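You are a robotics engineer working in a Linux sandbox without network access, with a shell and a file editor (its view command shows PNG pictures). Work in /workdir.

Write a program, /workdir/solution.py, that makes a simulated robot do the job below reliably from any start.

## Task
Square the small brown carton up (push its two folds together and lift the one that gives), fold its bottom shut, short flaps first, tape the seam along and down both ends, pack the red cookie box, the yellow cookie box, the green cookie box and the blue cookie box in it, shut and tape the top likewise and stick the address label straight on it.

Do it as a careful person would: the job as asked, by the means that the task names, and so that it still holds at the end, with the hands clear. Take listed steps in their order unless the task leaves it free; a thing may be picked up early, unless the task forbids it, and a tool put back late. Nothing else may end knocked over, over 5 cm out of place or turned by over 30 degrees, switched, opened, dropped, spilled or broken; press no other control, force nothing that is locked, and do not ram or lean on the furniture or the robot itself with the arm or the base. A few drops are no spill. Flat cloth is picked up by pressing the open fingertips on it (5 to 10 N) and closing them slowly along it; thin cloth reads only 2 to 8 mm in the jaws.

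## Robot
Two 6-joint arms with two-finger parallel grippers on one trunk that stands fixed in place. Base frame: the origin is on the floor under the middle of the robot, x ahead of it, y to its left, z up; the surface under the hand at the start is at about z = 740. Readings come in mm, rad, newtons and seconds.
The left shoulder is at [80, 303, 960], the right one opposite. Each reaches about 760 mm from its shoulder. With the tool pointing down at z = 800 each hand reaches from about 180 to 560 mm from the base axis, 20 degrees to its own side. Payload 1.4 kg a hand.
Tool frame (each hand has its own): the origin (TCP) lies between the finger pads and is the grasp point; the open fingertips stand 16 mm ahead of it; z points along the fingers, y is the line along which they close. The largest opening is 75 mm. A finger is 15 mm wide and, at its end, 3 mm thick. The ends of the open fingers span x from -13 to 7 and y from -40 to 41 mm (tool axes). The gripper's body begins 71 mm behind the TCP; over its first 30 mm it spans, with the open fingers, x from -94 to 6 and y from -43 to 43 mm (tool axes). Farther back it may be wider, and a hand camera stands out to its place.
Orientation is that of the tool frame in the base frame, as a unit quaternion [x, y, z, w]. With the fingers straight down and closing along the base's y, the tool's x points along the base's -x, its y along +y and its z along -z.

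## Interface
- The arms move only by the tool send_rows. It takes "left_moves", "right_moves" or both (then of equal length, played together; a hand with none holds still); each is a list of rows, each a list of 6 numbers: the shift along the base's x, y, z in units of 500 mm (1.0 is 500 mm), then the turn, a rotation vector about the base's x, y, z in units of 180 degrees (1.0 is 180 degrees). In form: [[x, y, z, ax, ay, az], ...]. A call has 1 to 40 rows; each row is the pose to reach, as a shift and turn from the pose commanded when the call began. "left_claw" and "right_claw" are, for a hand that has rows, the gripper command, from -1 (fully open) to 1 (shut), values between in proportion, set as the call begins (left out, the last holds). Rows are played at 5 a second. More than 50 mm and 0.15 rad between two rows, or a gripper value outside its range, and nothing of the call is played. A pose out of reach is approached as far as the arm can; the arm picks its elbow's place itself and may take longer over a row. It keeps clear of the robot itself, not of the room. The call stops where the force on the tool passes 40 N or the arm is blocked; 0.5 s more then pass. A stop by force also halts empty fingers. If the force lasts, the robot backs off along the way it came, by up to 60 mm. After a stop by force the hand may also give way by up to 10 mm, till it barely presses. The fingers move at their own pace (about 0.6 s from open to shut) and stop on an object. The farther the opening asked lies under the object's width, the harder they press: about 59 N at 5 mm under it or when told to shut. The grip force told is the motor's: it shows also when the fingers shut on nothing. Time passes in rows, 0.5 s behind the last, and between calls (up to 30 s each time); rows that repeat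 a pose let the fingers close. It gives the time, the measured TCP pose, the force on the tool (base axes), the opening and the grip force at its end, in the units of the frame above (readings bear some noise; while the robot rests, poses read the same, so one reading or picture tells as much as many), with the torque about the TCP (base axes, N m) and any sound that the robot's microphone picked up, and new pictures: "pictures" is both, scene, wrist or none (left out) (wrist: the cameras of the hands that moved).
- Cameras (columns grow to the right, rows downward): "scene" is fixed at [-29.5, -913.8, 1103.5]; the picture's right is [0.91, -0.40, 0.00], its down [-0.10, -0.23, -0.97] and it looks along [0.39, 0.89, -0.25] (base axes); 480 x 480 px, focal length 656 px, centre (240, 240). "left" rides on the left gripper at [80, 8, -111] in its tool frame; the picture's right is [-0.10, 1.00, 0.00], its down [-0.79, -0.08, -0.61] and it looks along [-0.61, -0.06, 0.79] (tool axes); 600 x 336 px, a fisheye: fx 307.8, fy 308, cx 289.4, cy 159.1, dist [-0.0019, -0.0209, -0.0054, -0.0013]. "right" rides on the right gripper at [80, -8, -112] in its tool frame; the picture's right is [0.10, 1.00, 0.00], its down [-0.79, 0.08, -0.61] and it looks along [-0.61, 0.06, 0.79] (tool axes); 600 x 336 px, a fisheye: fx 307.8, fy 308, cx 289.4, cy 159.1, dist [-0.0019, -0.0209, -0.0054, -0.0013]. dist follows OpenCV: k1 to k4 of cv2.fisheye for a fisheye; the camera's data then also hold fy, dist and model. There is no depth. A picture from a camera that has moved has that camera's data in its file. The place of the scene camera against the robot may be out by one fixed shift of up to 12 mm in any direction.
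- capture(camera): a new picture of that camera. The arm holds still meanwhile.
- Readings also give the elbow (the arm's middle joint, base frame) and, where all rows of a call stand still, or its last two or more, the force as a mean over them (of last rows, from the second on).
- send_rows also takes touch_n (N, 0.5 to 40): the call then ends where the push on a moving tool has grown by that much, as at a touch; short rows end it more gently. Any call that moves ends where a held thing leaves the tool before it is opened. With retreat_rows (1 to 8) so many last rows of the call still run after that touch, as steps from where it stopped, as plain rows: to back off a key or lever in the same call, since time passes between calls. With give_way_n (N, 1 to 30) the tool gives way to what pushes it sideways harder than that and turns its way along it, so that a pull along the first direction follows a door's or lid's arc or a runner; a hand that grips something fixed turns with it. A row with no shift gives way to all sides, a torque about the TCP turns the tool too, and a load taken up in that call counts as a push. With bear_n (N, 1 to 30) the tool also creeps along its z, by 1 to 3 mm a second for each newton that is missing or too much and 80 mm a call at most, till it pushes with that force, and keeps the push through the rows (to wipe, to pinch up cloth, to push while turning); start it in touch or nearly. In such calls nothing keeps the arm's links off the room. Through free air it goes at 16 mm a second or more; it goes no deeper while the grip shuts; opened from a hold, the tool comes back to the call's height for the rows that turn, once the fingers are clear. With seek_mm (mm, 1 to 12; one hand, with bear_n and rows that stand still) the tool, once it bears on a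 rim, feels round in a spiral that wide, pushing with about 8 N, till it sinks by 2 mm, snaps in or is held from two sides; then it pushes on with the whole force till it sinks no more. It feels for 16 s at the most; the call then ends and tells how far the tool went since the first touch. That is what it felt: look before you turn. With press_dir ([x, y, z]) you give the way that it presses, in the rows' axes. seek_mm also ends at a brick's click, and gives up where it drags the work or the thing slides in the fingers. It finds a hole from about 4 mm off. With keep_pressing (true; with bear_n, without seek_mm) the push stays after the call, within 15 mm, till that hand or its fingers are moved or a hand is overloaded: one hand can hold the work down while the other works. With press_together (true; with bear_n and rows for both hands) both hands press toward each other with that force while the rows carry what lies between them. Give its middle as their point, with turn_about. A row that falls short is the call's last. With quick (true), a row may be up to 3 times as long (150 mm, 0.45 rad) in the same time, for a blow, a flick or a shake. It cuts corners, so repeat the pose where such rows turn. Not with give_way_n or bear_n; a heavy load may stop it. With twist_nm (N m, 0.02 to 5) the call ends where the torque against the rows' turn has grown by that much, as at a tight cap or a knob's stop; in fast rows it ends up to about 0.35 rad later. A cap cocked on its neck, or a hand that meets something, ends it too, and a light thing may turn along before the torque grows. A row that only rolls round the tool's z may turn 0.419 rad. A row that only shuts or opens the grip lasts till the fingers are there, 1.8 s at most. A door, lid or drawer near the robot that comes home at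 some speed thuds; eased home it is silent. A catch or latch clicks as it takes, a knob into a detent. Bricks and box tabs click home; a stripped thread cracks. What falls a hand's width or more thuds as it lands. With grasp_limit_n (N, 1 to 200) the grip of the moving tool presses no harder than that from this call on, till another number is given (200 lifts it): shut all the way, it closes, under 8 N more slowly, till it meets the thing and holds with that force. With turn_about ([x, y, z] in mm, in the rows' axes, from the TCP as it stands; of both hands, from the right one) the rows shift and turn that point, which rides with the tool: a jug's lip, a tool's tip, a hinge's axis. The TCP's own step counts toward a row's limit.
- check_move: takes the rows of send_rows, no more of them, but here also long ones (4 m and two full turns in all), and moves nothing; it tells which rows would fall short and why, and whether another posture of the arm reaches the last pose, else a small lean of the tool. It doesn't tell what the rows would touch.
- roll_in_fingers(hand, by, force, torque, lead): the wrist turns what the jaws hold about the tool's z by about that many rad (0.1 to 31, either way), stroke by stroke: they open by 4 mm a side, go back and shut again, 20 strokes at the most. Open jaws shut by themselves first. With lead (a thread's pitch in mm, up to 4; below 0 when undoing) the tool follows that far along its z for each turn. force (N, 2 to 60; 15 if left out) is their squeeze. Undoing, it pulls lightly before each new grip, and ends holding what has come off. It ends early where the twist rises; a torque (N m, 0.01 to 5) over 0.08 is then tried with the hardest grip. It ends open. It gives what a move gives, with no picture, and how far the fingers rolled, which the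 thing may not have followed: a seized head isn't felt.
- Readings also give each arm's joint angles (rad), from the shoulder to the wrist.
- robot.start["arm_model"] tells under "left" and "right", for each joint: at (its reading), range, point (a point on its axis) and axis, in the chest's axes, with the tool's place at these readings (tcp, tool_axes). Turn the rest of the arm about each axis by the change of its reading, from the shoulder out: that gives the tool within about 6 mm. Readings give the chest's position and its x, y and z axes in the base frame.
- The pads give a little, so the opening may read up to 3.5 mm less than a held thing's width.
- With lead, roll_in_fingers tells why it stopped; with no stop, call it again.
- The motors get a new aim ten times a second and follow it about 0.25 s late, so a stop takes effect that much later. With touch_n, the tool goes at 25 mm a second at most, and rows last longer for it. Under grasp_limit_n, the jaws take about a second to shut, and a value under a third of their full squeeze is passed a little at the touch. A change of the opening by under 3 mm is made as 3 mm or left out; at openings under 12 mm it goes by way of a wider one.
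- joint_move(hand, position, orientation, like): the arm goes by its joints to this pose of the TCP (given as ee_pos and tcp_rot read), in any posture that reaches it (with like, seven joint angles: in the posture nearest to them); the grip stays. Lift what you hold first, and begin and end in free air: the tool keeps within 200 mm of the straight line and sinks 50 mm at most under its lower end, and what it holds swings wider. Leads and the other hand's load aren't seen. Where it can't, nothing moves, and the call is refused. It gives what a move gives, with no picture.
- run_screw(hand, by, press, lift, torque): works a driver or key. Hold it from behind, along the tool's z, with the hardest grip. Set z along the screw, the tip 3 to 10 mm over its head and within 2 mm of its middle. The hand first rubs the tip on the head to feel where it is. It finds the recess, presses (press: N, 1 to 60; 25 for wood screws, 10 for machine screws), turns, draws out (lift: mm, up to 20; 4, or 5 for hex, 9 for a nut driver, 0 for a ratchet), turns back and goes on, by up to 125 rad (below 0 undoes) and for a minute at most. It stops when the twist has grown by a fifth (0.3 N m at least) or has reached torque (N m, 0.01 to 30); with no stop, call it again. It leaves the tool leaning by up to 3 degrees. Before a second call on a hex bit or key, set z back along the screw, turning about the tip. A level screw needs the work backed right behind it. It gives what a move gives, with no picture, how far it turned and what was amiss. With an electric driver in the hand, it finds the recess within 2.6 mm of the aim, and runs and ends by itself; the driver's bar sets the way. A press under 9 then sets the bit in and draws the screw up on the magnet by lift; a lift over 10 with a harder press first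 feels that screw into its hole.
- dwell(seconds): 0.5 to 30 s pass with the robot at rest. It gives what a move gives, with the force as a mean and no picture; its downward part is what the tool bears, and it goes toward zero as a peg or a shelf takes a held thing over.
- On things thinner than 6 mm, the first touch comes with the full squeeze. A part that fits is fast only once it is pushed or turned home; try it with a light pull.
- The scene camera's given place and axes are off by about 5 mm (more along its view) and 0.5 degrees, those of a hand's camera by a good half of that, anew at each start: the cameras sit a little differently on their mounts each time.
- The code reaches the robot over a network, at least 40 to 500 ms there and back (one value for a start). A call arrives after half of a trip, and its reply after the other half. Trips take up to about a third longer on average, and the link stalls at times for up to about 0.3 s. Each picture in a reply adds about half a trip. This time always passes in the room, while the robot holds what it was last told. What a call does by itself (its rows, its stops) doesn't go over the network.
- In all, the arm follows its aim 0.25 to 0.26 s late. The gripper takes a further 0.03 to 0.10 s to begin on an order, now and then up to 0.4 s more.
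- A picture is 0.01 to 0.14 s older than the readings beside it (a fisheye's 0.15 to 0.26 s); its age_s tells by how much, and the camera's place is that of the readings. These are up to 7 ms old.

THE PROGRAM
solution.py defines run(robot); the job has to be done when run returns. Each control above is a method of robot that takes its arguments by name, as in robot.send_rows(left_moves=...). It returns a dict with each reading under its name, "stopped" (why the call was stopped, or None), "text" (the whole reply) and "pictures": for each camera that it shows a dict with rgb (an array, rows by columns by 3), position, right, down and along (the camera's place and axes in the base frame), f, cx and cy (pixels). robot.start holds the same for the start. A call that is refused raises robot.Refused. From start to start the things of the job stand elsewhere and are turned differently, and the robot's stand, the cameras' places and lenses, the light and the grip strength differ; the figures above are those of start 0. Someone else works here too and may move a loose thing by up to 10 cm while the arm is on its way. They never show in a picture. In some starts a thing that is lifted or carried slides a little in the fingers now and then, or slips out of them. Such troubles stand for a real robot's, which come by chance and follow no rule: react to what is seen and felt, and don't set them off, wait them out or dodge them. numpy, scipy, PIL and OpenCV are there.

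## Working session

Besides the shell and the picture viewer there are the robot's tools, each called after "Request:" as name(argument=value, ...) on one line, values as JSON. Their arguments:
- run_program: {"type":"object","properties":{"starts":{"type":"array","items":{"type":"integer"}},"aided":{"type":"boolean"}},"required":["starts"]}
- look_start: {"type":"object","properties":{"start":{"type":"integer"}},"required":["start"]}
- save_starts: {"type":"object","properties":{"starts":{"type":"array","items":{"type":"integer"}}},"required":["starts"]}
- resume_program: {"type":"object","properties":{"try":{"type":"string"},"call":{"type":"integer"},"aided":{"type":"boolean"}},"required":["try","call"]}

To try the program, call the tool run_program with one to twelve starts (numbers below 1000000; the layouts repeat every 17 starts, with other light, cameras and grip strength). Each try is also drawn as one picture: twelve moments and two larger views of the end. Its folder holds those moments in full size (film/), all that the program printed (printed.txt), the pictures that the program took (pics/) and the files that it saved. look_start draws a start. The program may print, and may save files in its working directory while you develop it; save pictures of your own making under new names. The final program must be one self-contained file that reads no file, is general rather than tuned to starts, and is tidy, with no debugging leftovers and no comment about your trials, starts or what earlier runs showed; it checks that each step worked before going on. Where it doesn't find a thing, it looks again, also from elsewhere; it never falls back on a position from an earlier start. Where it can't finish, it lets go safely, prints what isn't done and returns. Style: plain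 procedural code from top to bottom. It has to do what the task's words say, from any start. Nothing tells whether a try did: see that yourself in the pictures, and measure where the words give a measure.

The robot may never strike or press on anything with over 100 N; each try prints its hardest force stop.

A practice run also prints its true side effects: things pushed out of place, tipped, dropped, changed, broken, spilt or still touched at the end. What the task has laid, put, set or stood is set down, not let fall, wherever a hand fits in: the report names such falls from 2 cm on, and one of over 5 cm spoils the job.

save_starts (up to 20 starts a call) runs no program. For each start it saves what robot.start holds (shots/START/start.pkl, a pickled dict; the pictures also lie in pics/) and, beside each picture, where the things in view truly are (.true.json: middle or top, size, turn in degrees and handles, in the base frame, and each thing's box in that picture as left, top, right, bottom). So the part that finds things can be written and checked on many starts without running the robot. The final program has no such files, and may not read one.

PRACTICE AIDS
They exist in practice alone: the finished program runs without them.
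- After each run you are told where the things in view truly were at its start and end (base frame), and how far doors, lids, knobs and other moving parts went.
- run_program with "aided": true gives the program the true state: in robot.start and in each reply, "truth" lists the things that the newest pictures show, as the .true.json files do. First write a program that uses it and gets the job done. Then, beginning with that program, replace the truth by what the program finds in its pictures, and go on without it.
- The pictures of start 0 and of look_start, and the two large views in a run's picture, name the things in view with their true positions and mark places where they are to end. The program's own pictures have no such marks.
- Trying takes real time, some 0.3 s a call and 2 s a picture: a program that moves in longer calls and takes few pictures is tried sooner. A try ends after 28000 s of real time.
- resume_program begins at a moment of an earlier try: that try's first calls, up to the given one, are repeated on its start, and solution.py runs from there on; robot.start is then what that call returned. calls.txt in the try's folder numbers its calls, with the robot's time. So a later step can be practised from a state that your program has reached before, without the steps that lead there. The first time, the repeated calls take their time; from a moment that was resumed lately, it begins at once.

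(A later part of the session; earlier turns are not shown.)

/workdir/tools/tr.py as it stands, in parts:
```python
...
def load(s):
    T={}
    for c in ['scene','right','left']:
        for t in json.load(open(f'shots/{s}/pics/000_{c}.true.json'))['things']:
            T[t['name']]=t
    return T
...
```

View /workdir/view/a.png

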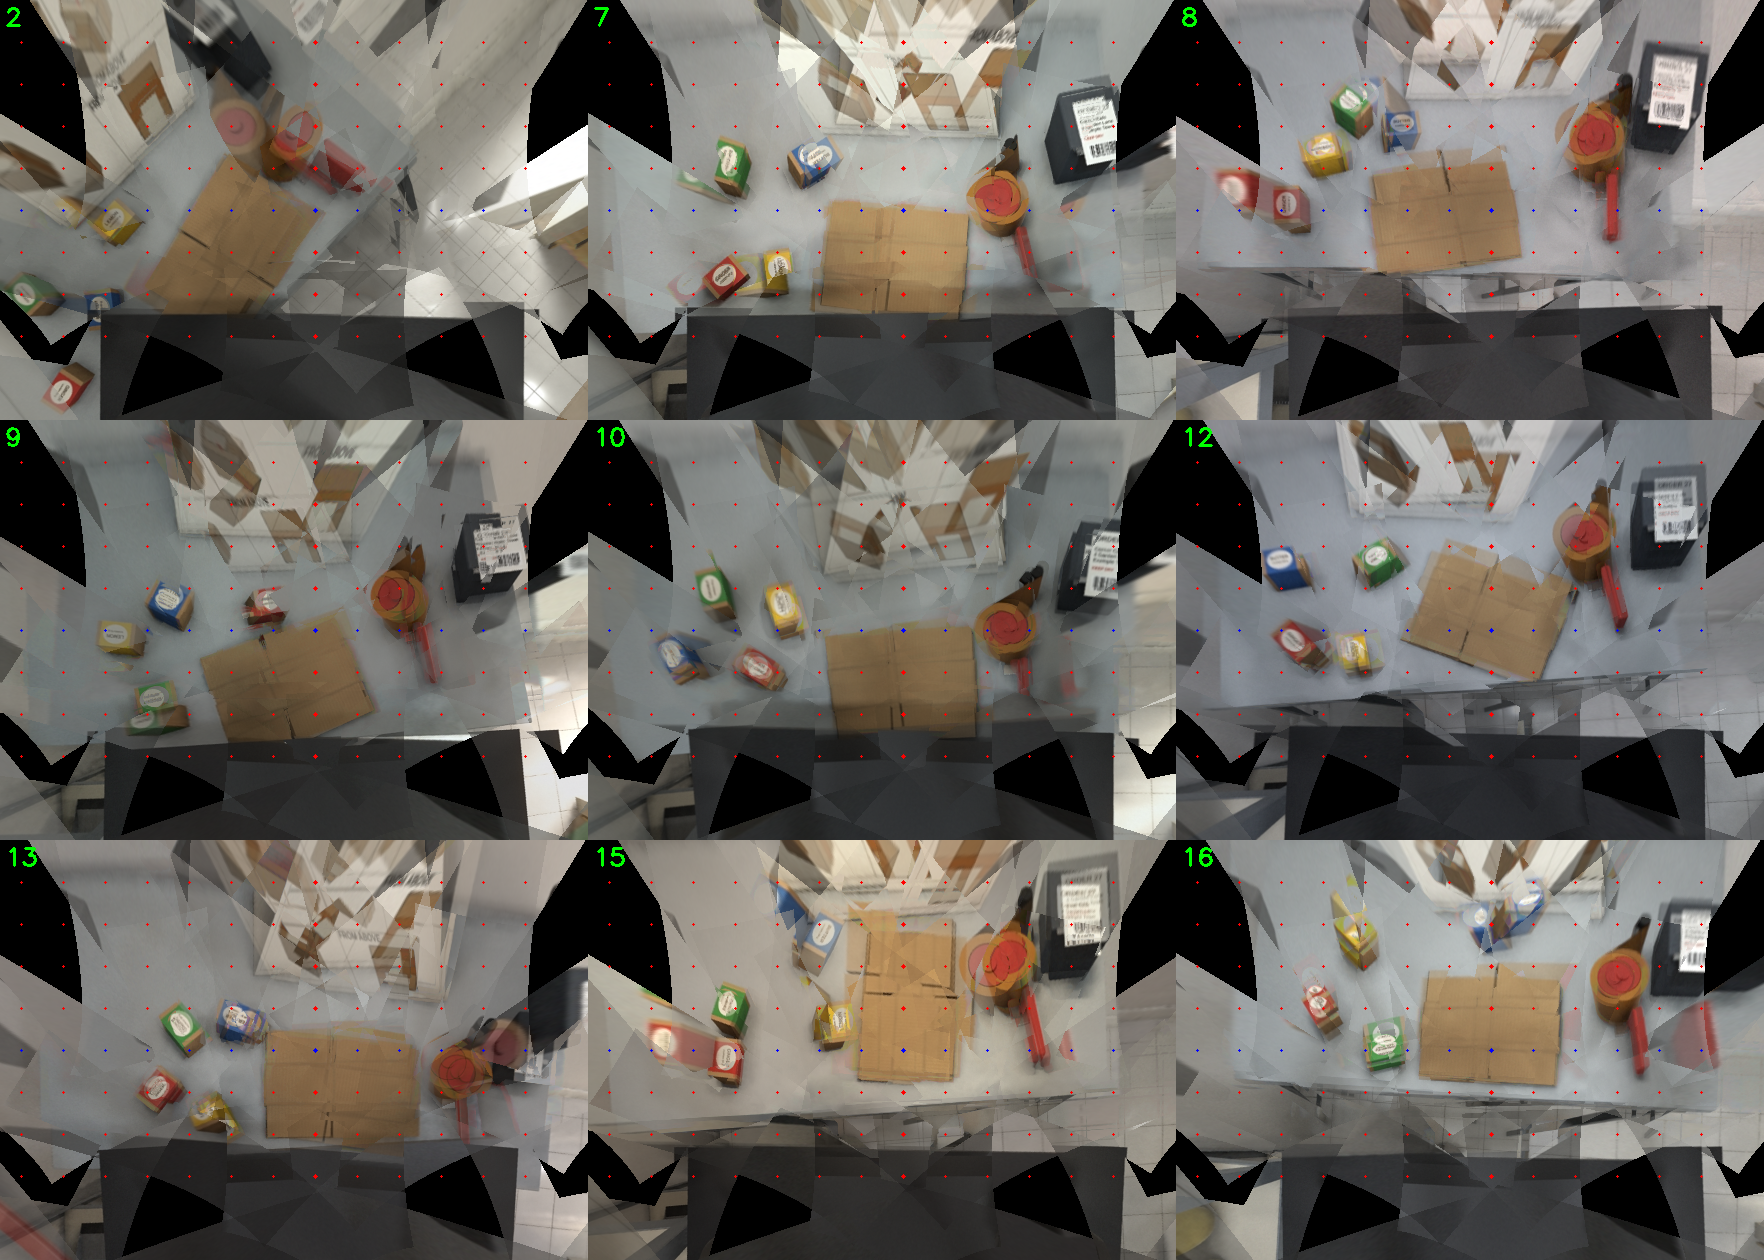

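```bash
cd /workdir
sed -n '/^def main/,$p' runs/008_start0/solution.py | cut -c1-220; cat runs/008_start0/printed.txt | cut -c1-160 | head -24
```

```text
def main():
    c=V(*S['T']['c']['centre']); a=S['T']['c']['yaw']
    u=rz(a)@V(1,0,0)
    A=c-100*u; B=c+250*u; H=c+100*u
    A[2]=B[2]=H[2]=740
    RL=ori(a+90,0,-35); RR=ori(a+90,0,0)
    go(left=tip(A-15*u+Z*40,RL),right=tip(B+15*u+Z*40,RR),left_claw=1,right_claw=1,pictures='both')
    go(left=tip(A-15*u+Z*-6,RL),right=tip(B+15*u+Z*-6,RR),hold=1)
    for F,dz in ((10,-4),(18,10),(18,25)):
        go(left=loaded('left',*tip(A-3*u+Z*-6,RL),F*u),right=loaded('right',*tip(B+3*u+Z*dz,RR),-F*u),hold=3); cs()
    for th,F,ro in ((20,10,5),(30,6,10),(45,4,20),(60,3,30),(75,2,35),(90,1,35)):
        t=np.radians(th); RR=ori(a+90,0,ro)
        go(left=loaded('left',*tip(A-3*u+Z*-6,RL),F*u),right=loaded('right',*tip(H+(u*np.cos(t)+Z*np.sin(t))*150+3*u-6*Z,RR),-F*u),hold=2,show=th in (45,90),pictures='both' if th in (45,90) else 'none'); cs()
    go(right=tip(H+u*60+Z*142,RR),step=10,hold=2,pictures='scene'); cs()
    call('dwell',seconds=5); cs()
#3  c [353, 88, 741] y-100 t0 th=2 
#4  c [353, 88, 741] y-100 t0 th=4.4 
#5  c [353, 88, 741] y-100 t0 th=10.3 
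#6  c [353, 88, 741] y-100 t0 th=18.8 
#7  c [352, 88, 741] y-100 t0 th=27.9 
#8 l at [372.2 195.1 754. ] err [ 9.7 13.8  0.8] [ 2.  -2.   0.7] F [1.4 6.6 4.3] op 0.0
#8 r at [ 314.  -129.3  852.2] err [-10.3 -17.7 -10.7] [-5.1  2.5 -0.5] F [ 0.5 -3.8  1.3] op 0.0
#8  c [353, 88, 742] y-101 t0 th=43.9 
#9  c [353, 88, 743] y-101 t0 th=59.8 
#10  c [354, 90, 767] y-100 t14 th=52.8 
#11 l at [372.5 195.6 753.7] err [6.2 4.2 5.1] [-0.3 -0.7  1. ] F [1.3 2.6 4.3] op 0.0
#11 r at [331.1 -29.3 899.2] err [-2.8 -6.1 -0.5] [-0.4  0.7 -0. ] F [-2.1 -2.8  0.3] op 0.0
#11  c [356, 97, 789] y-100 t27 th=44.7 
#12  c [357, 93, 777] y-98 t20 th=35.5 
#13  c [357, 93, 777] y-98 t20 th=35.5 
calls 13
```

```bash
cd /workdir; ls; ls src tools; cat src/kin.py
```

```text
pics
runs
shots
solution.py
src
start0
tools
view
src:
kin.py
lib0.py
p1.py

tools:
b.py
cal1.py
cal2.py
camfit.py
gunview.py
iks.py
mont.py
top.py
tr.py
v.py
z.py
import numpy as np, cv2, time
from scipy.spatial.transform import Rotation as Rot
np.set_printoptions(precision=1, suppress=True, linewidth=170)
def rz(d): return Rot.from_euler('z', d, degrees=True).as_matrix()
def ry(d): return Rot.from_euler('y', d, degrees=True).as_matrix()
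def rx(d): return Rot.from_euler('x', d, degrees=True).as_matrix()
def rv(R): return Rot.from_matrix(R).as_rotvec()
def rm(v): return Rot.from_rotvec(v).as_matrix()
def V(*a): return np.array(a, float)
def unit(v): return np.asarray(v, float) / np.linalg.norm(v)
DOWN = np.diag([-1., 1, -1])
def ori(yaw=0, pitch=0, roll=0, spin=0):
    return rz(yaw) @ ry(-pitch) @ rx(roll) @ rz(spin) @ DOWN
def axes(z, x):
    z = unit(z); x = unit(np.asarray(x, float) - z * np.dot(x, z))
    return np.c_[x, np.cross(z, x), z]
QLO = V(-2.58309, -1.53589, 0.03491, -1.53589, 0.03491, -2.05949)
QHI = V(3.01942, 2.05949, 3.05433, 1.53589, 3.10669, 2.05949)
def _r(ax, a):
    c, s = np.cos(a), np.sin(a)
    if ax == 0: return np.array([[1, 0, 0], [0, c, -s], [0, s, c]])
    if ax == 1: return np.array([[c, 0, s], [0, 1, 0], [-s, 0, c]])
    return np.array([[c, -s, 0], [s, c, 0], [0, 0, 1]])
def chain(h, q):
    g = 1 if h == 'right' else -1
    ang = (g * q[0], q[1], q[2] - np.pi / 2, q[3], -g * (q[4] - np.pi / 2), g * q[5])
    ax = (2, 1, 1, 1, 2, 0); sg = (g, 1, 1, 1, -g, g)
    link = (V(20, 0, 0), V(0, 0, 264), V(245, 0, 60), V(74, 0, 0), V(35.3, 0, 0), V(131, 0, -44))
    p = V(60, -300 * g, 960); R = np.eye(3); P = []; A = []
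    for i in range(6):
        P.append(p); A.append(R[:, ax[i]] * sg[i])
        R = R @ _r(ax[i], ang[i]); p = p + R @ link[i]
    return p, R @ np.array([[0, 0, 1.], [0, 1, 0], [-1, 0, 0]]), np.array(P), np.array(A)
def jac(p, P, A): return np.r_[np.cross(A, p - P).T, A.T]
def ik(h, p, R):
    g = 1 if h == 'right' else -1
    z = R[:, 2]
    w = np.asarray(p, float) - 166.3 * z - 44 * R[:, 0] - V(60, -300 * g, 960)
    a = np.arctan2(w[1], w[0])
    Rl = _r(2, -a) @ R
    zl = Rl[:, 2]
    yaw = np.arcsin(np.clip(zl[1], -1, 1)); pit = np.arctan2(-zl[2], zl[0])
    r = np.hypot(w[0], w[1]) - 20 - 74 * np.cos(pit); zz = w[2] + 74 * np.sin(pit)
    d = np.hypot(r, zz); L1, L2 = 264., np.hypot(245, 60)
    c = (d * d - L1 * L1 - L2 * L2) / (2 * L1 * L2)
    if abs(c) > 1: return None
    e = np.arccos(c)
    q2 = np.arctan2(r, zz) - np.arctan2(L2 * np.sin(e), L1 + L2 * c)
    q3 = e + np.arctan2(60, 245)
    q4 = pit - (q2 + q3 - np.pi / 2)
    q4 = (q4 + np.pi) % (2 * np.pi) - np.pi
    M = (_r(1, pit) @ _r(2, yaw)).T @ Rl
    roll = np.arctan2(M[2, 1], M[1, 1])
    return V(g * a, q2, q3, q4, np.pi / 2 - g * yaw, g * roll)
def margin(h, p, R):
    q = ik(h, p, R)
    if q is None: return -99.
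    m = np.minimum(q - QLO, QHI - q); m[2] = min(m[2], q[2] - 0.5)
    return float(np.degrees(m.min()))
KP = V(80, 80, 80, 10, 10, 10)
def loaded(h, p, R, F, at=16):
    q = ik(h, p, R)
    p0, R0, P, A = chain(h, q)
    J = jac(p0 + at * R0[:, 2], P, A)
    return chain(h, q + J[:3].T @ np.asarray(F, float) / 1000 / KP)[:2]
```

```bash
cd /workdir; cat src/lib0.py; cat tools/b.py; cat tools/v.py
```

```text
import pickle, copy, base64
LOG = {}
S = {}
BOT = []
def init(robot):
    BOT.append(robot)
    if RESUME:
        S.update(pickle.loads(base64.b64decode(RESUME)))
        note(robot.start)
    else:
        S['last'] = robot.start
        S['cmd'] = {h: meas(h) for h in ('left', 'right')}
        S['T'] = {}; S['n'] = 0
        note(robot.start)
def keep():
    LOG[S['n']] = pickle.dumps({k: v for k, v in S.items() if k != 'pics'})
def run(robot):
    init(robot)
    try: main()
    finally:
        keep(); pickle.dump(LOG, open('state.pkl', 'wb')); print('calls', S['n'])
def call(name, **kw):
    keep()
    r = getattr(BOT[0], name)(**kw)
    S['n'] += 1
    note(r)
    return r
def note(r):
    if 'left_ee_pos' in r: S['last'] = {k: v for k, v in r.items() if k != 'pictures'}
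    S.setdefault('pics', {}).update(r.get('pictures') or {})
    if r.get('truth') is not None: S['now'] = {t['name'].replace('small brown carton', 'c').strip(): t for t in r['truth']}; S['T'].update(S['now'])
def meas(h):
    r = S['last']
    return np.array(r[h + '_ee_pos'], float), Rot.from_quat(r[h + '_tcp_rot']).as_matrix()
def force(h): return np.array(S['last'][h + '_ft_force'])
def path(left=None, right=None, step=35, astep=0.12, hold=0, show=False, **kw):
    T = {h: t for h, t in (('left', left), ('right', right)) if t is not None}
    rows = {h: [] for h in T}
    cur = {h: S['cmd'][h] for h in T}
    for k in range(len(next(iter(T.values())))):
        n = 1
        for h in T:
            p, R = T[h][k]; p0, R0 = cur[h]
            n = max(n, int(np.ceil(np.linalg.norm(np.array(p) - p0) / step)), int(np.ceil(np.linalg.norm(rv(R @ R0.T)) / astep)))
        for h in T:
            p, R = T[h][k]; p0, R0 = cur[h]; p = np.array(p, float); w = rv(R @ R0.T)
            rows[h] += [(p0 + (p - p0) * (i + 1) / n, rm(w * (i + 1) / n) @ R0) for i in range(n)]
            cur[h] = (p, R)
    for h in T:
        rows[h] += [rows[h][-1]] * hold
        m = [margin(h, *x) for x in rows[h]]
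        if min(m) < 1: print('!! margin', h, min(m), ik(h, *rows[h][int(np.argmin(m))]))
    N = len(next(iter(rows.values())))
    for i0 in range(0, N, 40):
        a = {}
        for h in T:
            p0, R0 = S['cmd'][h]
            a[h + '_moves'] = [list(map(float, np.r_[(p - p0) / 500, rv(R @ R0.T) / np.pi])) for p, R in rows[h][i0:i0 + 40]]
        k2 = dict(kw)
        if i0 + 40 < N: k2.pop('pictures', None)
        r = call('send_rows', **a, **k2)
        for h in T: S['cmd'][h] = rows[h][i0:i0 + 40][-1]
        odd = [k + ': ' + str(r[k]) for k in r if not k.startswith(('left_', 'right_', 'chest', 'left joints', 'right joints', 'stop')) and k not in ('t', 'text', 'pictures', 'truth')]
        bad = r['stopped'] or any('out of reach' in o for o in odd)
        if show or bad or odd:
            for h in T:
                p, R = meas(h)
                print('#%d' % S['n'], h[0], 'at', p, 'err', p - S['cmd'][h][0], np.degrees(rv(R @ S['cmd'][h][1].T)), 'F', force(h), 'op', r[h + '_opening'])
            if bad or odd: print('   ', r['stopped'] or '', *odd)
        if bad:
            for h in T: S['cmd'][h] = meas(h)
            break
    return r
def go(left=None, right=None, **kw):
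    return path(None if left is None else [left], None if right is None else [right], **kw)
def snap(*cams):
    for c in cams: call('capture', camera=c)
def cs(tag='', extra=()):
    T = S['now']
    o = '#%d %s ' % (S['n'], tag)
    if 'c' in T: o += 'c %s y%s t%s ' % (T['c']['centre'], T['c']['yaw'], T['c']['tilt'])
    w = [T[k]['now'] if k != 'c back wall' else 180 - T[k]['now'] for k in ('c left wall', 'c right wall', 'c back wall') if k in T]
    if w: o += 'th=%.1f ' % w[0]
    for k in sorted(T):
        if 'flap' in k and abs(T[k]['now']) > 0.9: o += k.split()[1][0].upper() + k.split()[2][0] + '=%.0f ' % T[k]['now']
    for k in extra:
        if k in T: o += '| %s %s y%s t%s ' % (k[-5:], T[k]['centre'], T[k].get('yaw'), T[k].get('tilt'))
    print(o.replace('.0', ''))
Z = V(0, 0, 1)
def tip(p, R): return (np.asarray(p, float) - 16 * R[:, 2], R)
def jway(h, p, R, n=8, start=None):
    q0 = ik(h, *(start or S['cmd'][h])); q1 = ik(h, p, R)
    return [chain(h, q0 + (q1 - q0) * t)[:2] for t in np.linspace(0, 1, n + 1)[1:]]
def jgo(left=None, right=None, n=6, **kw):
    kw.setdefault('step', 45); kw.setdefault('astep', 0.145)
    return path(left and jway('left', *left, n), right and jway('right', *right, n), **kw)
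def claw(h, v, n=1, **kw):
    r = call('send_rows', **{h + '_moves': [[0.] * 6] * n, h + '_claw': v}, **kw)
    print('#%d' % S['n'], h, 'claw', r[h + '_opening'], r[h + '_grasp_force']); return r
ROL = V(142, -52, 0)
def gunR(m, e):
    e = np.radians(e); gx = -(m * np.cos(e) + Z * np.sin(e)); gy = -m * np.sin(e) + Z * np.cos(e)
    return np.c_[gx, gy, np.cross(gx, gy)]
def guntool(pr, G, gx, p): return pr + G @ (V(gx, -18, 0) - ROL), G @ ori(0, p)
def gs(tag=''):
    t = S['now'].get('red tape gun'); print('#%d' % S['n'], tag, t and {k: v for k, v in t.items() if k not in ('name', 'box')})
def bearing(h, p, R, loads):
    q = ik(h, p, R)
    if q is None: print('!! no ik', h, p); return p, R
    p0, R0, P, A = chain(h, q)
    t = sum(jac(at, P, A)[:3].T @ np.asarray(F, float) for at, F in loads) / 1000
    return chain(h, q + t / KP)[:2]
def guncmd(pr, G, F=(0, 0, 0), gx=-48, p=25):
    return bearing('right', *guntool(pr, G, gx, p), [(pr + G @ (V(14, -3, 0) - ROL), V(0, 0, 5)), (pr, F)])
def gunmeas(gx=-48, p=25):
    P, R = meas('right'); G = R @ ori(0, p).T
    return P + G @ (ROL - V(gx, -18, 0)), G
def gp(tag=''):
    pr, G = gunmeas()
    print('#%d' % S['n'], tag, 'roller', pr, 'e %.1f lean %.1f psi %.1f' % (np.degrees(np.arctan2(-G[2, 0], G[2, 1])), np.degrees(np.arcsin(G[2, 2])), np.degrees(np.arctan2(-G[0, 2], G[1, 2])) % 360), 'F', force('right'))
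import sys,pickle,base64,glob
res='None'
if len(sys.argv)>2:
    d=glob.glob(f'/workdir/runs/{int(sys.argv[2]):03d}_*')[0]
    L=pickle.load(open(d+'/state.pkl','rb'))
    n=int(sys.argv[3]) if len(sys.argv)>3 else max(L)
    res=repr(base64.b64encode(L[n]).decode()); print(d,n)
open('/workdir/solution.py','w').write(f'RESUME = {res}\n'+''.join(open('/workdir/src/'+f).read() for f in ['kin.py','lib0.py',sys.argv[1]]))
import sys,glob,os
from PIL import Image,ImageDraw
import numpy as np
# v.py [-t TRY] [-c cols] [-s scale] [-g gamma] items: index into the run's pics (after 000), or fNN for film frames; none = all pics
a=sys.argv[1:]; o={'-t':None,'-c':'3','-s':'1','-g':'0.8'}
while a and a[0] in o: o[a[0]]=a[1]; a=a[2:]
d=sorted(glob.glob('/workdir/runs/'+('*' if o['-t'] is None else o['-t']+'*')))[-1]
P=[f for f in sorted(glob.glob(d+'/pics/*.png')) if '/000_' not in f]; F=sorted(glob.glob(d+'/film/*.png'))
fs=[F[int(x[1:])] if x[0]=='f' else glob.glob(d+'/pics/'+x+'*.png')[0] if '_' in x else P[int(x)] for x in a] or P
s=float(o['-s']); ims=[]
for f in fs:
    i=Image.open(f).convert('RGB'); i=i.resize((int(i.width*s),int(i.height*s)),Image.LANCZOS)
    i=Image.fromarray((255*(np.asarray(i)/255.)**float(o['-g'])).astype(np.uint8)); ImageDraw.Draw(i).text((3,3),os.path.basename(f),fill=(0,255,0)); ims.append(i)
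c=int(o['-c']); rows=[ims[i:i+c] for i in range(0,len(ims),c)]
A=Image.new('RGB',(max(sum(i.width for i in r) for r in rows),sum(max(i.height for i in r) for r in rows))); y=0
for r in rows:
    x=0
    for i in r: A.paste(i,(x,y)); x+=i.width
    y+=max(i.height for i in r)
A.save('/workdir/view/a.png'); print(d,[os.path.basename(f)[:-4] for f in P][:60],A.size)
```

View /workdir/start0/pics/000_scene.png

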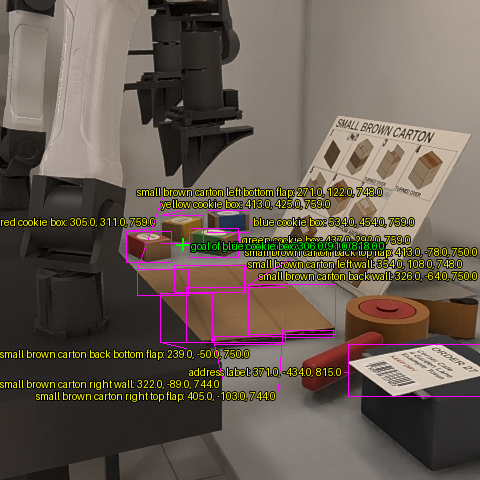

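```bash
cd /workdir; ls runs; cat src/p1.py; ls shots/0 shots/0/*; python3 - <<'E'
import json,glob
for f in glob.glob('shots/0/**/*.true.json',recursive=True):
    print(f); 
    d=json.load(open(f))
    for t in (d if isinstance(d,list) else d.get('things',d)): print(t)
E
```

```text
002_start1
003_start0
004_start0
005_start3
006_start0
007_start0
008_start0
009_start0
010_start0
011_start1
011_start3
012_start1
013_start0
014_start0
015_start0
016_start0
017_start0
018_start0
019_start0
020_start10
020_start12
020_start13
020_start15
020_start16
020_start2
020_start7
020_start8
020_start9
def main():
    out=[]
    for p,y,pi in (((240,170,960),-25,0),((260,260,960),20,8),((190,380,950),65,0),((290,210,930),-75,10)):
        p=V(*p); r=jgo(left=(p,ori(y,pi)),right=(p*V(1,-1,1),ori(-y,pi)),hold=2,pictures='wrist')
        for h in ('left','right'): out.append((h,r['pictures'][h],S['last']))
    pickle.dump((out,S['T']),open('cal.pkl','wb'))
    jgo(left=(V(300,330,1100),ori(30,95)),right=(V(300,-330,1100),ori(-30,95)))
shots/0/start.pkl

shots/0:
pics
start.pkl

shots/0/pics:
000_left.json
000_left.png
000_left.true.json
000_right.json
000_right.png
000_right.true.json
000_scene.json
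000_scene.png
000_scene.true.json
shots/0/pics/000_scene.true.json
{'name': 'small brown carton', 'centre': [350.0, 84.0, 741.0], 'size': [200.0, 100.0, 3.0], 'yaw': -99.0, 'tilt': 0, 'foot_top_z': [740.0, 743.0]}
{'name': 'red cookie box', 'centre': [305.0, 311.0, 759.0], 'size': [84.0, 54.0, 38.0], 'yaw': -77.0, 'tilt': 0, 'foot_top_z': [740.0, 778.0], 'box': [126, 231, 171, 262]}
{'name': 'small brown carton inside', 'top': [306.0, 91.0, 818.0], 'size': [188.0, 138.0], 'yaw': -99.0}
{'name': 'yellow cookie box', 'centre': [413.0, 425.0, 759.0], 'size': [84.0, 54.0, 38.0], 'yaw': -144.0, 'tilt': 0, 'foot_top_z': [740.0, 778.0], 'box': [161, 215, 203, 243]}
{'name': 'green cookie box', 'centre': [437.0, 292.0, 759.0], 'size': [84.0, 54.0, 38.0], 'yaw': -54.0, 'tilt': 0, 'foot_top_z': [740.0, 778.0], 'box': [189, 228, 238, 257]}
{'name': 'blue cookie box', 'centre': [534.0, 454.0, 759.0], 'size': [84.0, 54.0, 38.0], 'yaw': 179.0, 'tilt': 0, 'foot_top_z': [740.0, 778.0], 'box': [207, 210, 249, 232]}
{'name': 'address label', 'centre': [371.0, -434.0, 815.0], 'size': [76.0, 114.0, 0.0], 'yaw': -90.0, 'tilt': 0, 'foot_top_z': [814.0, 816.0], 'box': [348, 344, 480, 396]}
{'name': 'small brown carton back bottom flap', 'centre': [239.0, -50.0, 750.0], 'handles': [[205.0, -77.0, 750.0]], 'moves': 'turns', 'axis': [-0.16, -0.99, 0.0], 'pivot': [277.0, -56.0, 750.0], 'now': 0.0, 'shut_open': [90.0, 0.0], 'box': [160, 293, 212, 342]}
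{'name': 'small brown carton back wall', 'centre': [326.0, -64.0, 750.0], 'moves': 'turns', 'axis': [-0.99, 0.16, 0.0], 'pivot': [310.0, -163.0, 748.0], 'now': 178.0, 'shut_open': [90.0, 0.0], 'box': [186, 287, 285, 342]}
{'name': 'small brown carton right wall', 'centre': [322.0, -89.0, 744.0], 'moves': 'turns', 'axis': [-0.99, 0.16, 0.0], 'pivot': [334.0, -15.0, 743.0], 'now': 2.0, 'shut_open': [90.0, 0.0], 'box': [214, 336, 282, 344]}
{'name': 'small brown carton front bottom flap', 'centre': [263.0, 98.0, 741.0], 'handles': [[239.0, 134.0, 741.0]], 'moves': 'turns', 'axis': [0.16, 0.99, 0.0], 'pivot': [301.0, 92.0, 741.0], 'now': 0.0, 'shut_open': [90.0, 0.0]}
{'name': 'small brown carton left bottom flap', 'centre': [271.0, 122.0, 748.0], 'handles': [[237.0, 103.0, 748.0]], 'moves': 'turns', 'axis': [-0.16, -0.99, 0.03], 'pivot': [308.0, 116.0, 748.0], 'now': 0.0, 'shut_open': [90.0, 0.0], 'box': [137, 269, 188, 295]}
{'name': 'small brown carton left wall', 'centre': [354.0, 108.0, 748.0], 'moves': 'turns', 'axis': [-0.99, 0.16, 0.0], 'pivot': [342.0, 34.0, 749.0], 'now': 2.0, 'shut_open': [90.0, 0.0], 'box': [174, 265, 244, 292]}
{'name': 'small brown carton back top flap', 'centre': [413.0, -78.0, 750.0], 'handles': [[442.0, -83.0, 750.0]], 'moves': 'turns', 'axis': [0.16, 0.99, 0.0], 'pivot': [375.0, -72.0, 750.0], 'now': 0.0, 'shut_open': [90.0, 0.0], 'box': [248, 284, 335, 334]}
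{'name': 'small brown carton right top flap', 'centre': [405.0, -103.0, 744.0], 'handles': [[435.0, -107.0, 744.0]], 'moves': 'turns', 'axis': [-0.16, -0.99, 0.03], 'pivot': [368.0, -97.0, 744.0], 'now': -0.0, 'shut_open': [90.0, 0.0], 'box': [282, 330, 333, 337]}
{'name': 'small brown carton front top flap', 'centre': [437.0, 70.0, 741.0], 'handles': [[466.0, 65.0, 741.0]], 'moves': 'turns', 'axis': [-0.16, -0.99, 0.0], 'pivot': [399.0, 76.0, 741.0], 'now': 0.0, 'shut_open': [90.0, 0.0]}
shots/0/pics/000_right.true.json
{'name': 'small brown carton', 'centre': [350.0, 84.0, 741.0], 'size': [200.0, 100.0, 3.0], 'yaw': -99.0, 'tilt': 0, 'foot_top_z': [740.0, 743.0]}
{'name': 'red cookie box', 'centre': [305.0, 311.0, 759.0], 'size': [84.0, 54.0, 38.0], 'yaw': -77.0, 'tilt': 0, 'foot_top_z': [740.0, 778.0], 'box': [472, 64, 542, 125]}
{'name': 'small brown carton inside', 'top': [306.0, 91.0, 818.0], 'size': [188.0, 138.0], 'yaw': -99.0}
{'name': 'yellow cookie box', 'centre': [413.0, 425.0, 759.0], 'size': [84.0, 54.0, 38.0], 'yaw': -144.0, 'tilt': 0, 'foot_top_z': [740.0, 778.0], 'box': [504, 127, 538, 185]}
{'name': 'green cookie box', 'centre': [437.0, 292.0, 759.0], 'size': [84.0, 54.0, 38.0], 'yaw': -54.0, 'tilt': 0, 'foot_top_z': [740.0, 778.0], 'box': [434, 134, 490, 193]}
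{'name': 'blue cookie box', 'centre': [534.0, 454.0, 759.0], 'size': [84.0, 54.0, 38.0], 'yaw': 179.0, 'tilt': 0, 'foot_top_z': [740.0, 778.0], 'box': [475, 180, 522, 225]}
{'name': 'address label', 'centre': [371.0, -434.0, 815.0], 'size': [76.0, 114.0, 0.0], 'yaw': -90.0, 'tilt': 0, 'foot_top_z': [814.0, 816.0], 'box': [-39, 81, 18, 162]}
{'name': 'small brown carton back bottom flap', 'centre': [239.0, -50.0, 750.0], 'handles': [[205.0, -77.0, 750.0]], 'moves': 'turns', 'axis': [-0.16, -0.99, 0.0], 'pivot': [277.0, -56.0, 750.0], 'now': 0.0, 'shut_open': [90.0, 0.0], 'box': [138, -65, 355, 58]}
{'name': 'small brown carton back wall', 'centre': [326.0, -64.0, 750.0], 'moves': 'turns', 'axis': [-0.99, 0.16, 0.0], 'pivot': [310.0, -163.0, 748.0], 'now': 178.0, 'shut_open': [90.0, 0.0], 'box': [135, 2, 332, 127]}
{'name': 'small brown carton right wall', 'centre': [322.0, -89.0, 744.0], 'moves': 'turns', 'axis': [-0.99, 0.16, 0.0], 'pivot': [334.0, -15.0, 743.0], 'now': 2.0, 'shut_open': [90.0, 0.0]}
{'name': 'small brown carton front bottom flap', 'centre': [263.0, 98.0, 741.0], 'handles': [[239.0, 134.0, 741.0]], 'moves': 'turns', 'axis': [0.16, 0.99, 0.0], 'pivot': [301.0, 92.0, 741.0], 'now': 0.0, 'shut_open': [90.0, 0.0], 'box': [307, -29, 464, 60]}
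{'name': 'small brown carton left bottom flap', 'centre': [271.0, 122.0, 748.0], 'handles': [[237.0, 103.0, 748.0]], 'moves': 'turns', 'axis': [-0.16, -0.99, 0.03], 'pivot': [308.0, 116.0, 748.0], 'now': 0.0, 'shut_open': [90.0, 0.0], 'box': [328, -12, 466, 89]}
{'name': 'small brown carton left wall', 'centre': [354.0, 108.0, 748.0], 'moves': 'turns', 'axis': [-0.99, 0.16, 0.0], 'pivot': [342.0, 34.0, 749.0], 'now': 2.0, 'shut_open': [90.0, 0.0], 'box': [303, 52, 438, 141]}
{'name': 'small brown carton back top flap', 'centre': [413.0, -78.0, 750.0], 'handles': [[442.0, -83.0, 750.0]], 'moves': 'turns', 'axis': [0.16, 0.99, 0.0], 'pivot': [375.0, -72.0, 750.0], 'now': 0.0, 'shut_open': [90.0, 0.0], 'box': [142, 89, 300, 166]}
{'name': 'small brown carton right top flap', 'centre': [405.0, -103.0, 744.0], 'handles': [[435.0, -107.0, 744.0]], 'moves': 'turns', 'axis': [-0.16, -0.99, 0.03], 'pivot': [368.0, -97.0, 744.0], 'now': -0.0, 'shut_open': [90.0, 0.0]}
{'name': 'small brown carton front top flap', 'centre': [437.0, 70.0, 741.0], 'handles': [[466.0, 65.0, 741.0]], 'moves': 'turns', 'axis': [-0.16, -0.99, 0.0], 'pivot': [399.0, 76.0, 741.0], 'now': 0.0, 'shut_open': [90.0, 0.0], 'box': [285, 121, 305, 163]}
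shots/0/pics/000_left.true.json
{'name': 'small brown carton', 'centre': [350.0, 84.0, 741.0], 'size': [200.0, 100.0, 3.0], 'yaw': -99.0, 'tilt': 0, 'foot_top_z': [740.0, 743.0], 'box': [61, 11, 180, 101]}
{'name': 'red cookie box', 'centre': [305.0, 311.0, 759.0], 'size': [84.0, 54.0, 38.0], 'yaw': -77.0, 'tilt': 0, 'foot_top_z': [740.0, 778.0], 'box': [205, -34, 297, 38]}
{'name': 'small brown carton inside', 'top': [306.0, 91.0, 818.0], 'size': [188.0, 138.0], 'yaw': -99.0}
{'name': 'yellow cookie box', 'centre': [413.0, 425.0, 759.0], 'size': [84.0, 54.0, 38.0], 'yaw': -144.0, 'tilt': 0, 'foot_top_z': [740.0, 778.0], 'box': [317, 36, 393, 118]}
{'name': 'green cookie box', 'centre': [437.0, 292.0, 759.0], 'size': [84.0, 54.0, 38.0], 'yaw': -54.0, 'tilt': 0, 'foot_top_z': [740.0, 778.0], 'box': [215, 61, 291, 138]}
{'name': 'blue cookie box', 'centre': [534.0, 454.0, 759.0], 'size': [84.0, 54.0, 38.0], 'yaw': 179.0, 'tilt': 0, 'foot_top_z': [740.0, 778.0], 'box': [349, 119, 392, 179]}
{'name': 'address label', 'centre': [371.0, -434.0, 815.0], 'size': [76.0, 114.0, 0.0], 'yaw': -90.0, 'tilt': 0, 'foot_top_z': [814.0, 816.0], 'box': [-39, 136, -29, 158]}
{'name': 'small brown carton back bottom flap', 'centre': [239.0, -50.0, 750.0], 'handles': [[205.0, -77.0, 750.0]], 'moves': 'turns', 'axis': [-0.16, -0.99, 0.0], 'pivot': [277.0, -56.0, 750.0], 'now': 0.0, 'shut_open': [90.0, 0.0], 'box': [-19, -34, 90, 68]}
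{'name': 'small brown carton back wall', 'centre': [326.0, -64.0, 750.0], 'moves': 'turns', 'axis': [-0.99, 0.16, 0.0], 'pivot': [310.0, -163.0, 748.0], 'now': 178.0, 'shut_open': [90.0, 0.0], 'box': [-10, 16, 98, 111]}
{'name': 'small brown carton right wall', 'centre': [322.0, -89.0, 744.0], 'moves': 'turns', 'axis': [-0.99, 0.16, 0.0], 'pivot': [334.0, -15.0, 743.0], 'now': 2.0, 'shut_open': [90.0, 0.0]}
{'name': 'small brown carton front bottom flap', 'centre': [263.0, 98.0, 741.0], 'handles': [[239.0, 134.0, 741.0]], 'moves': 'turns', 'axis': [0.16, 0.99, 0.0], 'pivot': [301.0, 92.0, 741.0], 'now': 0.0, 'shut_open': [90.0, 0.0], 'box': [33, -48, 175, 52]}
{'name': 'small brown carton left bottom flap', 'centre': [271.0, 122.0, 748.0], 'handles': [[237.0, 103.0, 748.0]], 'moves': 'turns', 'axis': [-0.16, -0.99, 0.03], 'pivot': [308.0, 116.0, 748.0], 'now': 0.0, 'shut_open': [90.0, 0.0], 'box': [51, -42, 174, 48]}
{'name': 'small brown carton left wall', 'centre': [354.0, 108.0, 748.0], 'moves': 'turns', 'axis': [-0.99, 0.16, 0.0], 'pivot': [342.0, 34.0, 749.0], 'now': 2.0, 'shut_open': [90.0, 0.0], 'box': [63, 15, 178, 99]}
{'name': 'small brown carton back top flap', 'centre': [413.0, -78.0, 750.0], 'handles': [[442.0, -83.0, 750.0]], 'moves': 'turns', 'axis': [0.16, 0.99, 0.0], 'pivot': [375.0, -72.0, 750.0], 'now': 0.0, 'shut_open': [90.0, 0.0], 'box': [10, 83, 99, 139]}
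{'name': 'small brown carton right top flap', 'centre': [405.0, -103.0, 744.0], 'handles': [[435.0, -107.0, 744.0]], 'moves': 'turns', 'axis': [-0.16, -0.99, 0.03], 'pivot': [368.0, -97.0, 744.0], 'now': -0.0, 'shut_open': [90.0, 0.0]}
{'name': 'small brown carton front top flap', 'centre': [437.0, 70.0, 741.0], 'handles': [[466.0, 65.0, 741.0]], 'moves': 'turns', 'axis': [-0.16, -0.99, 0.0], 'pivot': [399.0, 76.0, 741.0], 'now': 0.0, 'shut_open': [90.0, 0.0], 'box': [82, 84, 179, 136]}
```

```bash
cd /workdir; ls runs/013_start0; cat runs/013_start0/printed.txt | cut -c1-200 | head -70; ls runs/009_start0; cat runs/009_start0/printed.txt | cut -c1-200 | head -40
```

```text
calls.txt
film
film.png
pics
printed.txt
solution.py
state.pkl
#21 now c [336, 57, 751] y-105 t6 th=131.3 Lt=1 
[325.5   9.4 845.5]
#22  c [344, 80, 741] y-104 t0 th=94.8 Lt=1 
#23  c [344, 80, 741] y-104 t0 th=72.1 Lt=1 
#24  c [344, 80, 741] y-104 t0 th=72.1 Lt=1 
#25  c [344, 80, 741] y-104 t0 th=72.1 Lt=1 
{'c': {'name': 'small brown carton', 'centre': [344.0, 80.0, 741.0], 'size': [200.0, 100.0, 3.0], 'yaw': -104.0, 'tilt': 0, 'foot_top_z': [740.0, 743.0]}}
calls 25
calls.txt
film
film.png
pics
printed.txt
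solution.py
state.pkl
#7 cmd 35 c [351, 89, 741] y-101 t0 th=30.3 
#8 cmd 45 c [351, 89, 742] y-101 t0 th=40 
#9 l at [372.7 195.8 753.9] err [ 4.8 10.6  2.3] [ 1.5 -0.9  0.8] F [0.9 4.5 3.5] op 0.0
#9 r at [318.4 -99.4 881. ] err [-10.3 -24.7   3.2] [-4.8  1.8  0.3] F [-1.8 -6.2  4.3] op 0.0
#9 cmd 60 c [352, 89, 742] y-101 t0 th=59.1 
#10 cmd 75 c [352, 88, 743] y-101 t1 th=83.3 
#11 l at [372.7 195.7 754. ] err [ 4.8 10.5  2.4] [ 1.5 -0.9  0.8] F [0.4 3.3 4.3] op 0.0
#11 r at [340.5  -7.  896. ] err [-0.5 -9.6  3.1] [-1.4  0.1  0.4] F [-2.8 -3.7  0.5] op 0.0
#11 cmd 90 c [353, 88, 745] y-100 t0 th=98.8 
#12 cmd 80 c [350, 88, 744] y-102 t0 th=87.5 
#13 cmd 70 c [350, 88, 742] y-102 t0 th=78.1 
#14 cmd 60 c [350, 88, 742] y-102 t0 th=67 
#15 l at [373.2 196.3 753.6] err [1.2 0.8 6.5] [-0.9  0.2  0.8] F [-0.9  2.2  3.5] op 0.0
#15 r at [ 312.9 -111.6  863.3] err [-5.6 -4.   0.6] [-1.5  1.7  0.1] F [ 0.4 -0.2  0.8] op 0.0
#15 cmd 50 c [351, 89, 742] y-102 t0 th=56 
#16 cmd 75 c [354, 87, 744] y-100 t0 th=84.8 
#17 cmd 90 c [353, 87, 747] y-100 t2 th=98.3 
calls 17
Traceback (most recent call last):
  File "solution.py", line 85, in run
    try: main()
         ~~~~^^
  File "solution.py", line 169, in main
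    for th in (75,90,105,120): at(th,3,-10 if th<100 else -25,show=th==120)
                               ~~^^^^^^^^^^^^^^^^^^^^^^^^^^^^^^^^^^^^^^^^^^
  File "solution.py", line 166, in at
    go(left=loaded('left',*tip(A-0*u+Z*-6,RL),F*u),right=loaded('right',*tip(Bp+(5+out)*u-8*Z,RR),F*d),hold=2,step=15,**k); cs('cmd %d'%th)
                                                         ~~~~~~^^^^^^^^^^^^^^^^^^^^^^^^^^^^^^^^^^^^^^^
  File "solution.py", line 64, in loaded
    p0, R0, P, A = chain(h, q)
                   ~~~~~^^^^^^
  File "solution.py", line 27, in chain
    ang = (g * q[0], q[1], q[2] - np.pi / 2, q[3], -g * (q[4] - np.pi / 2), g * q[5])
               ~^^^
TypeError: 'NoneType' object is not subscriptable
```

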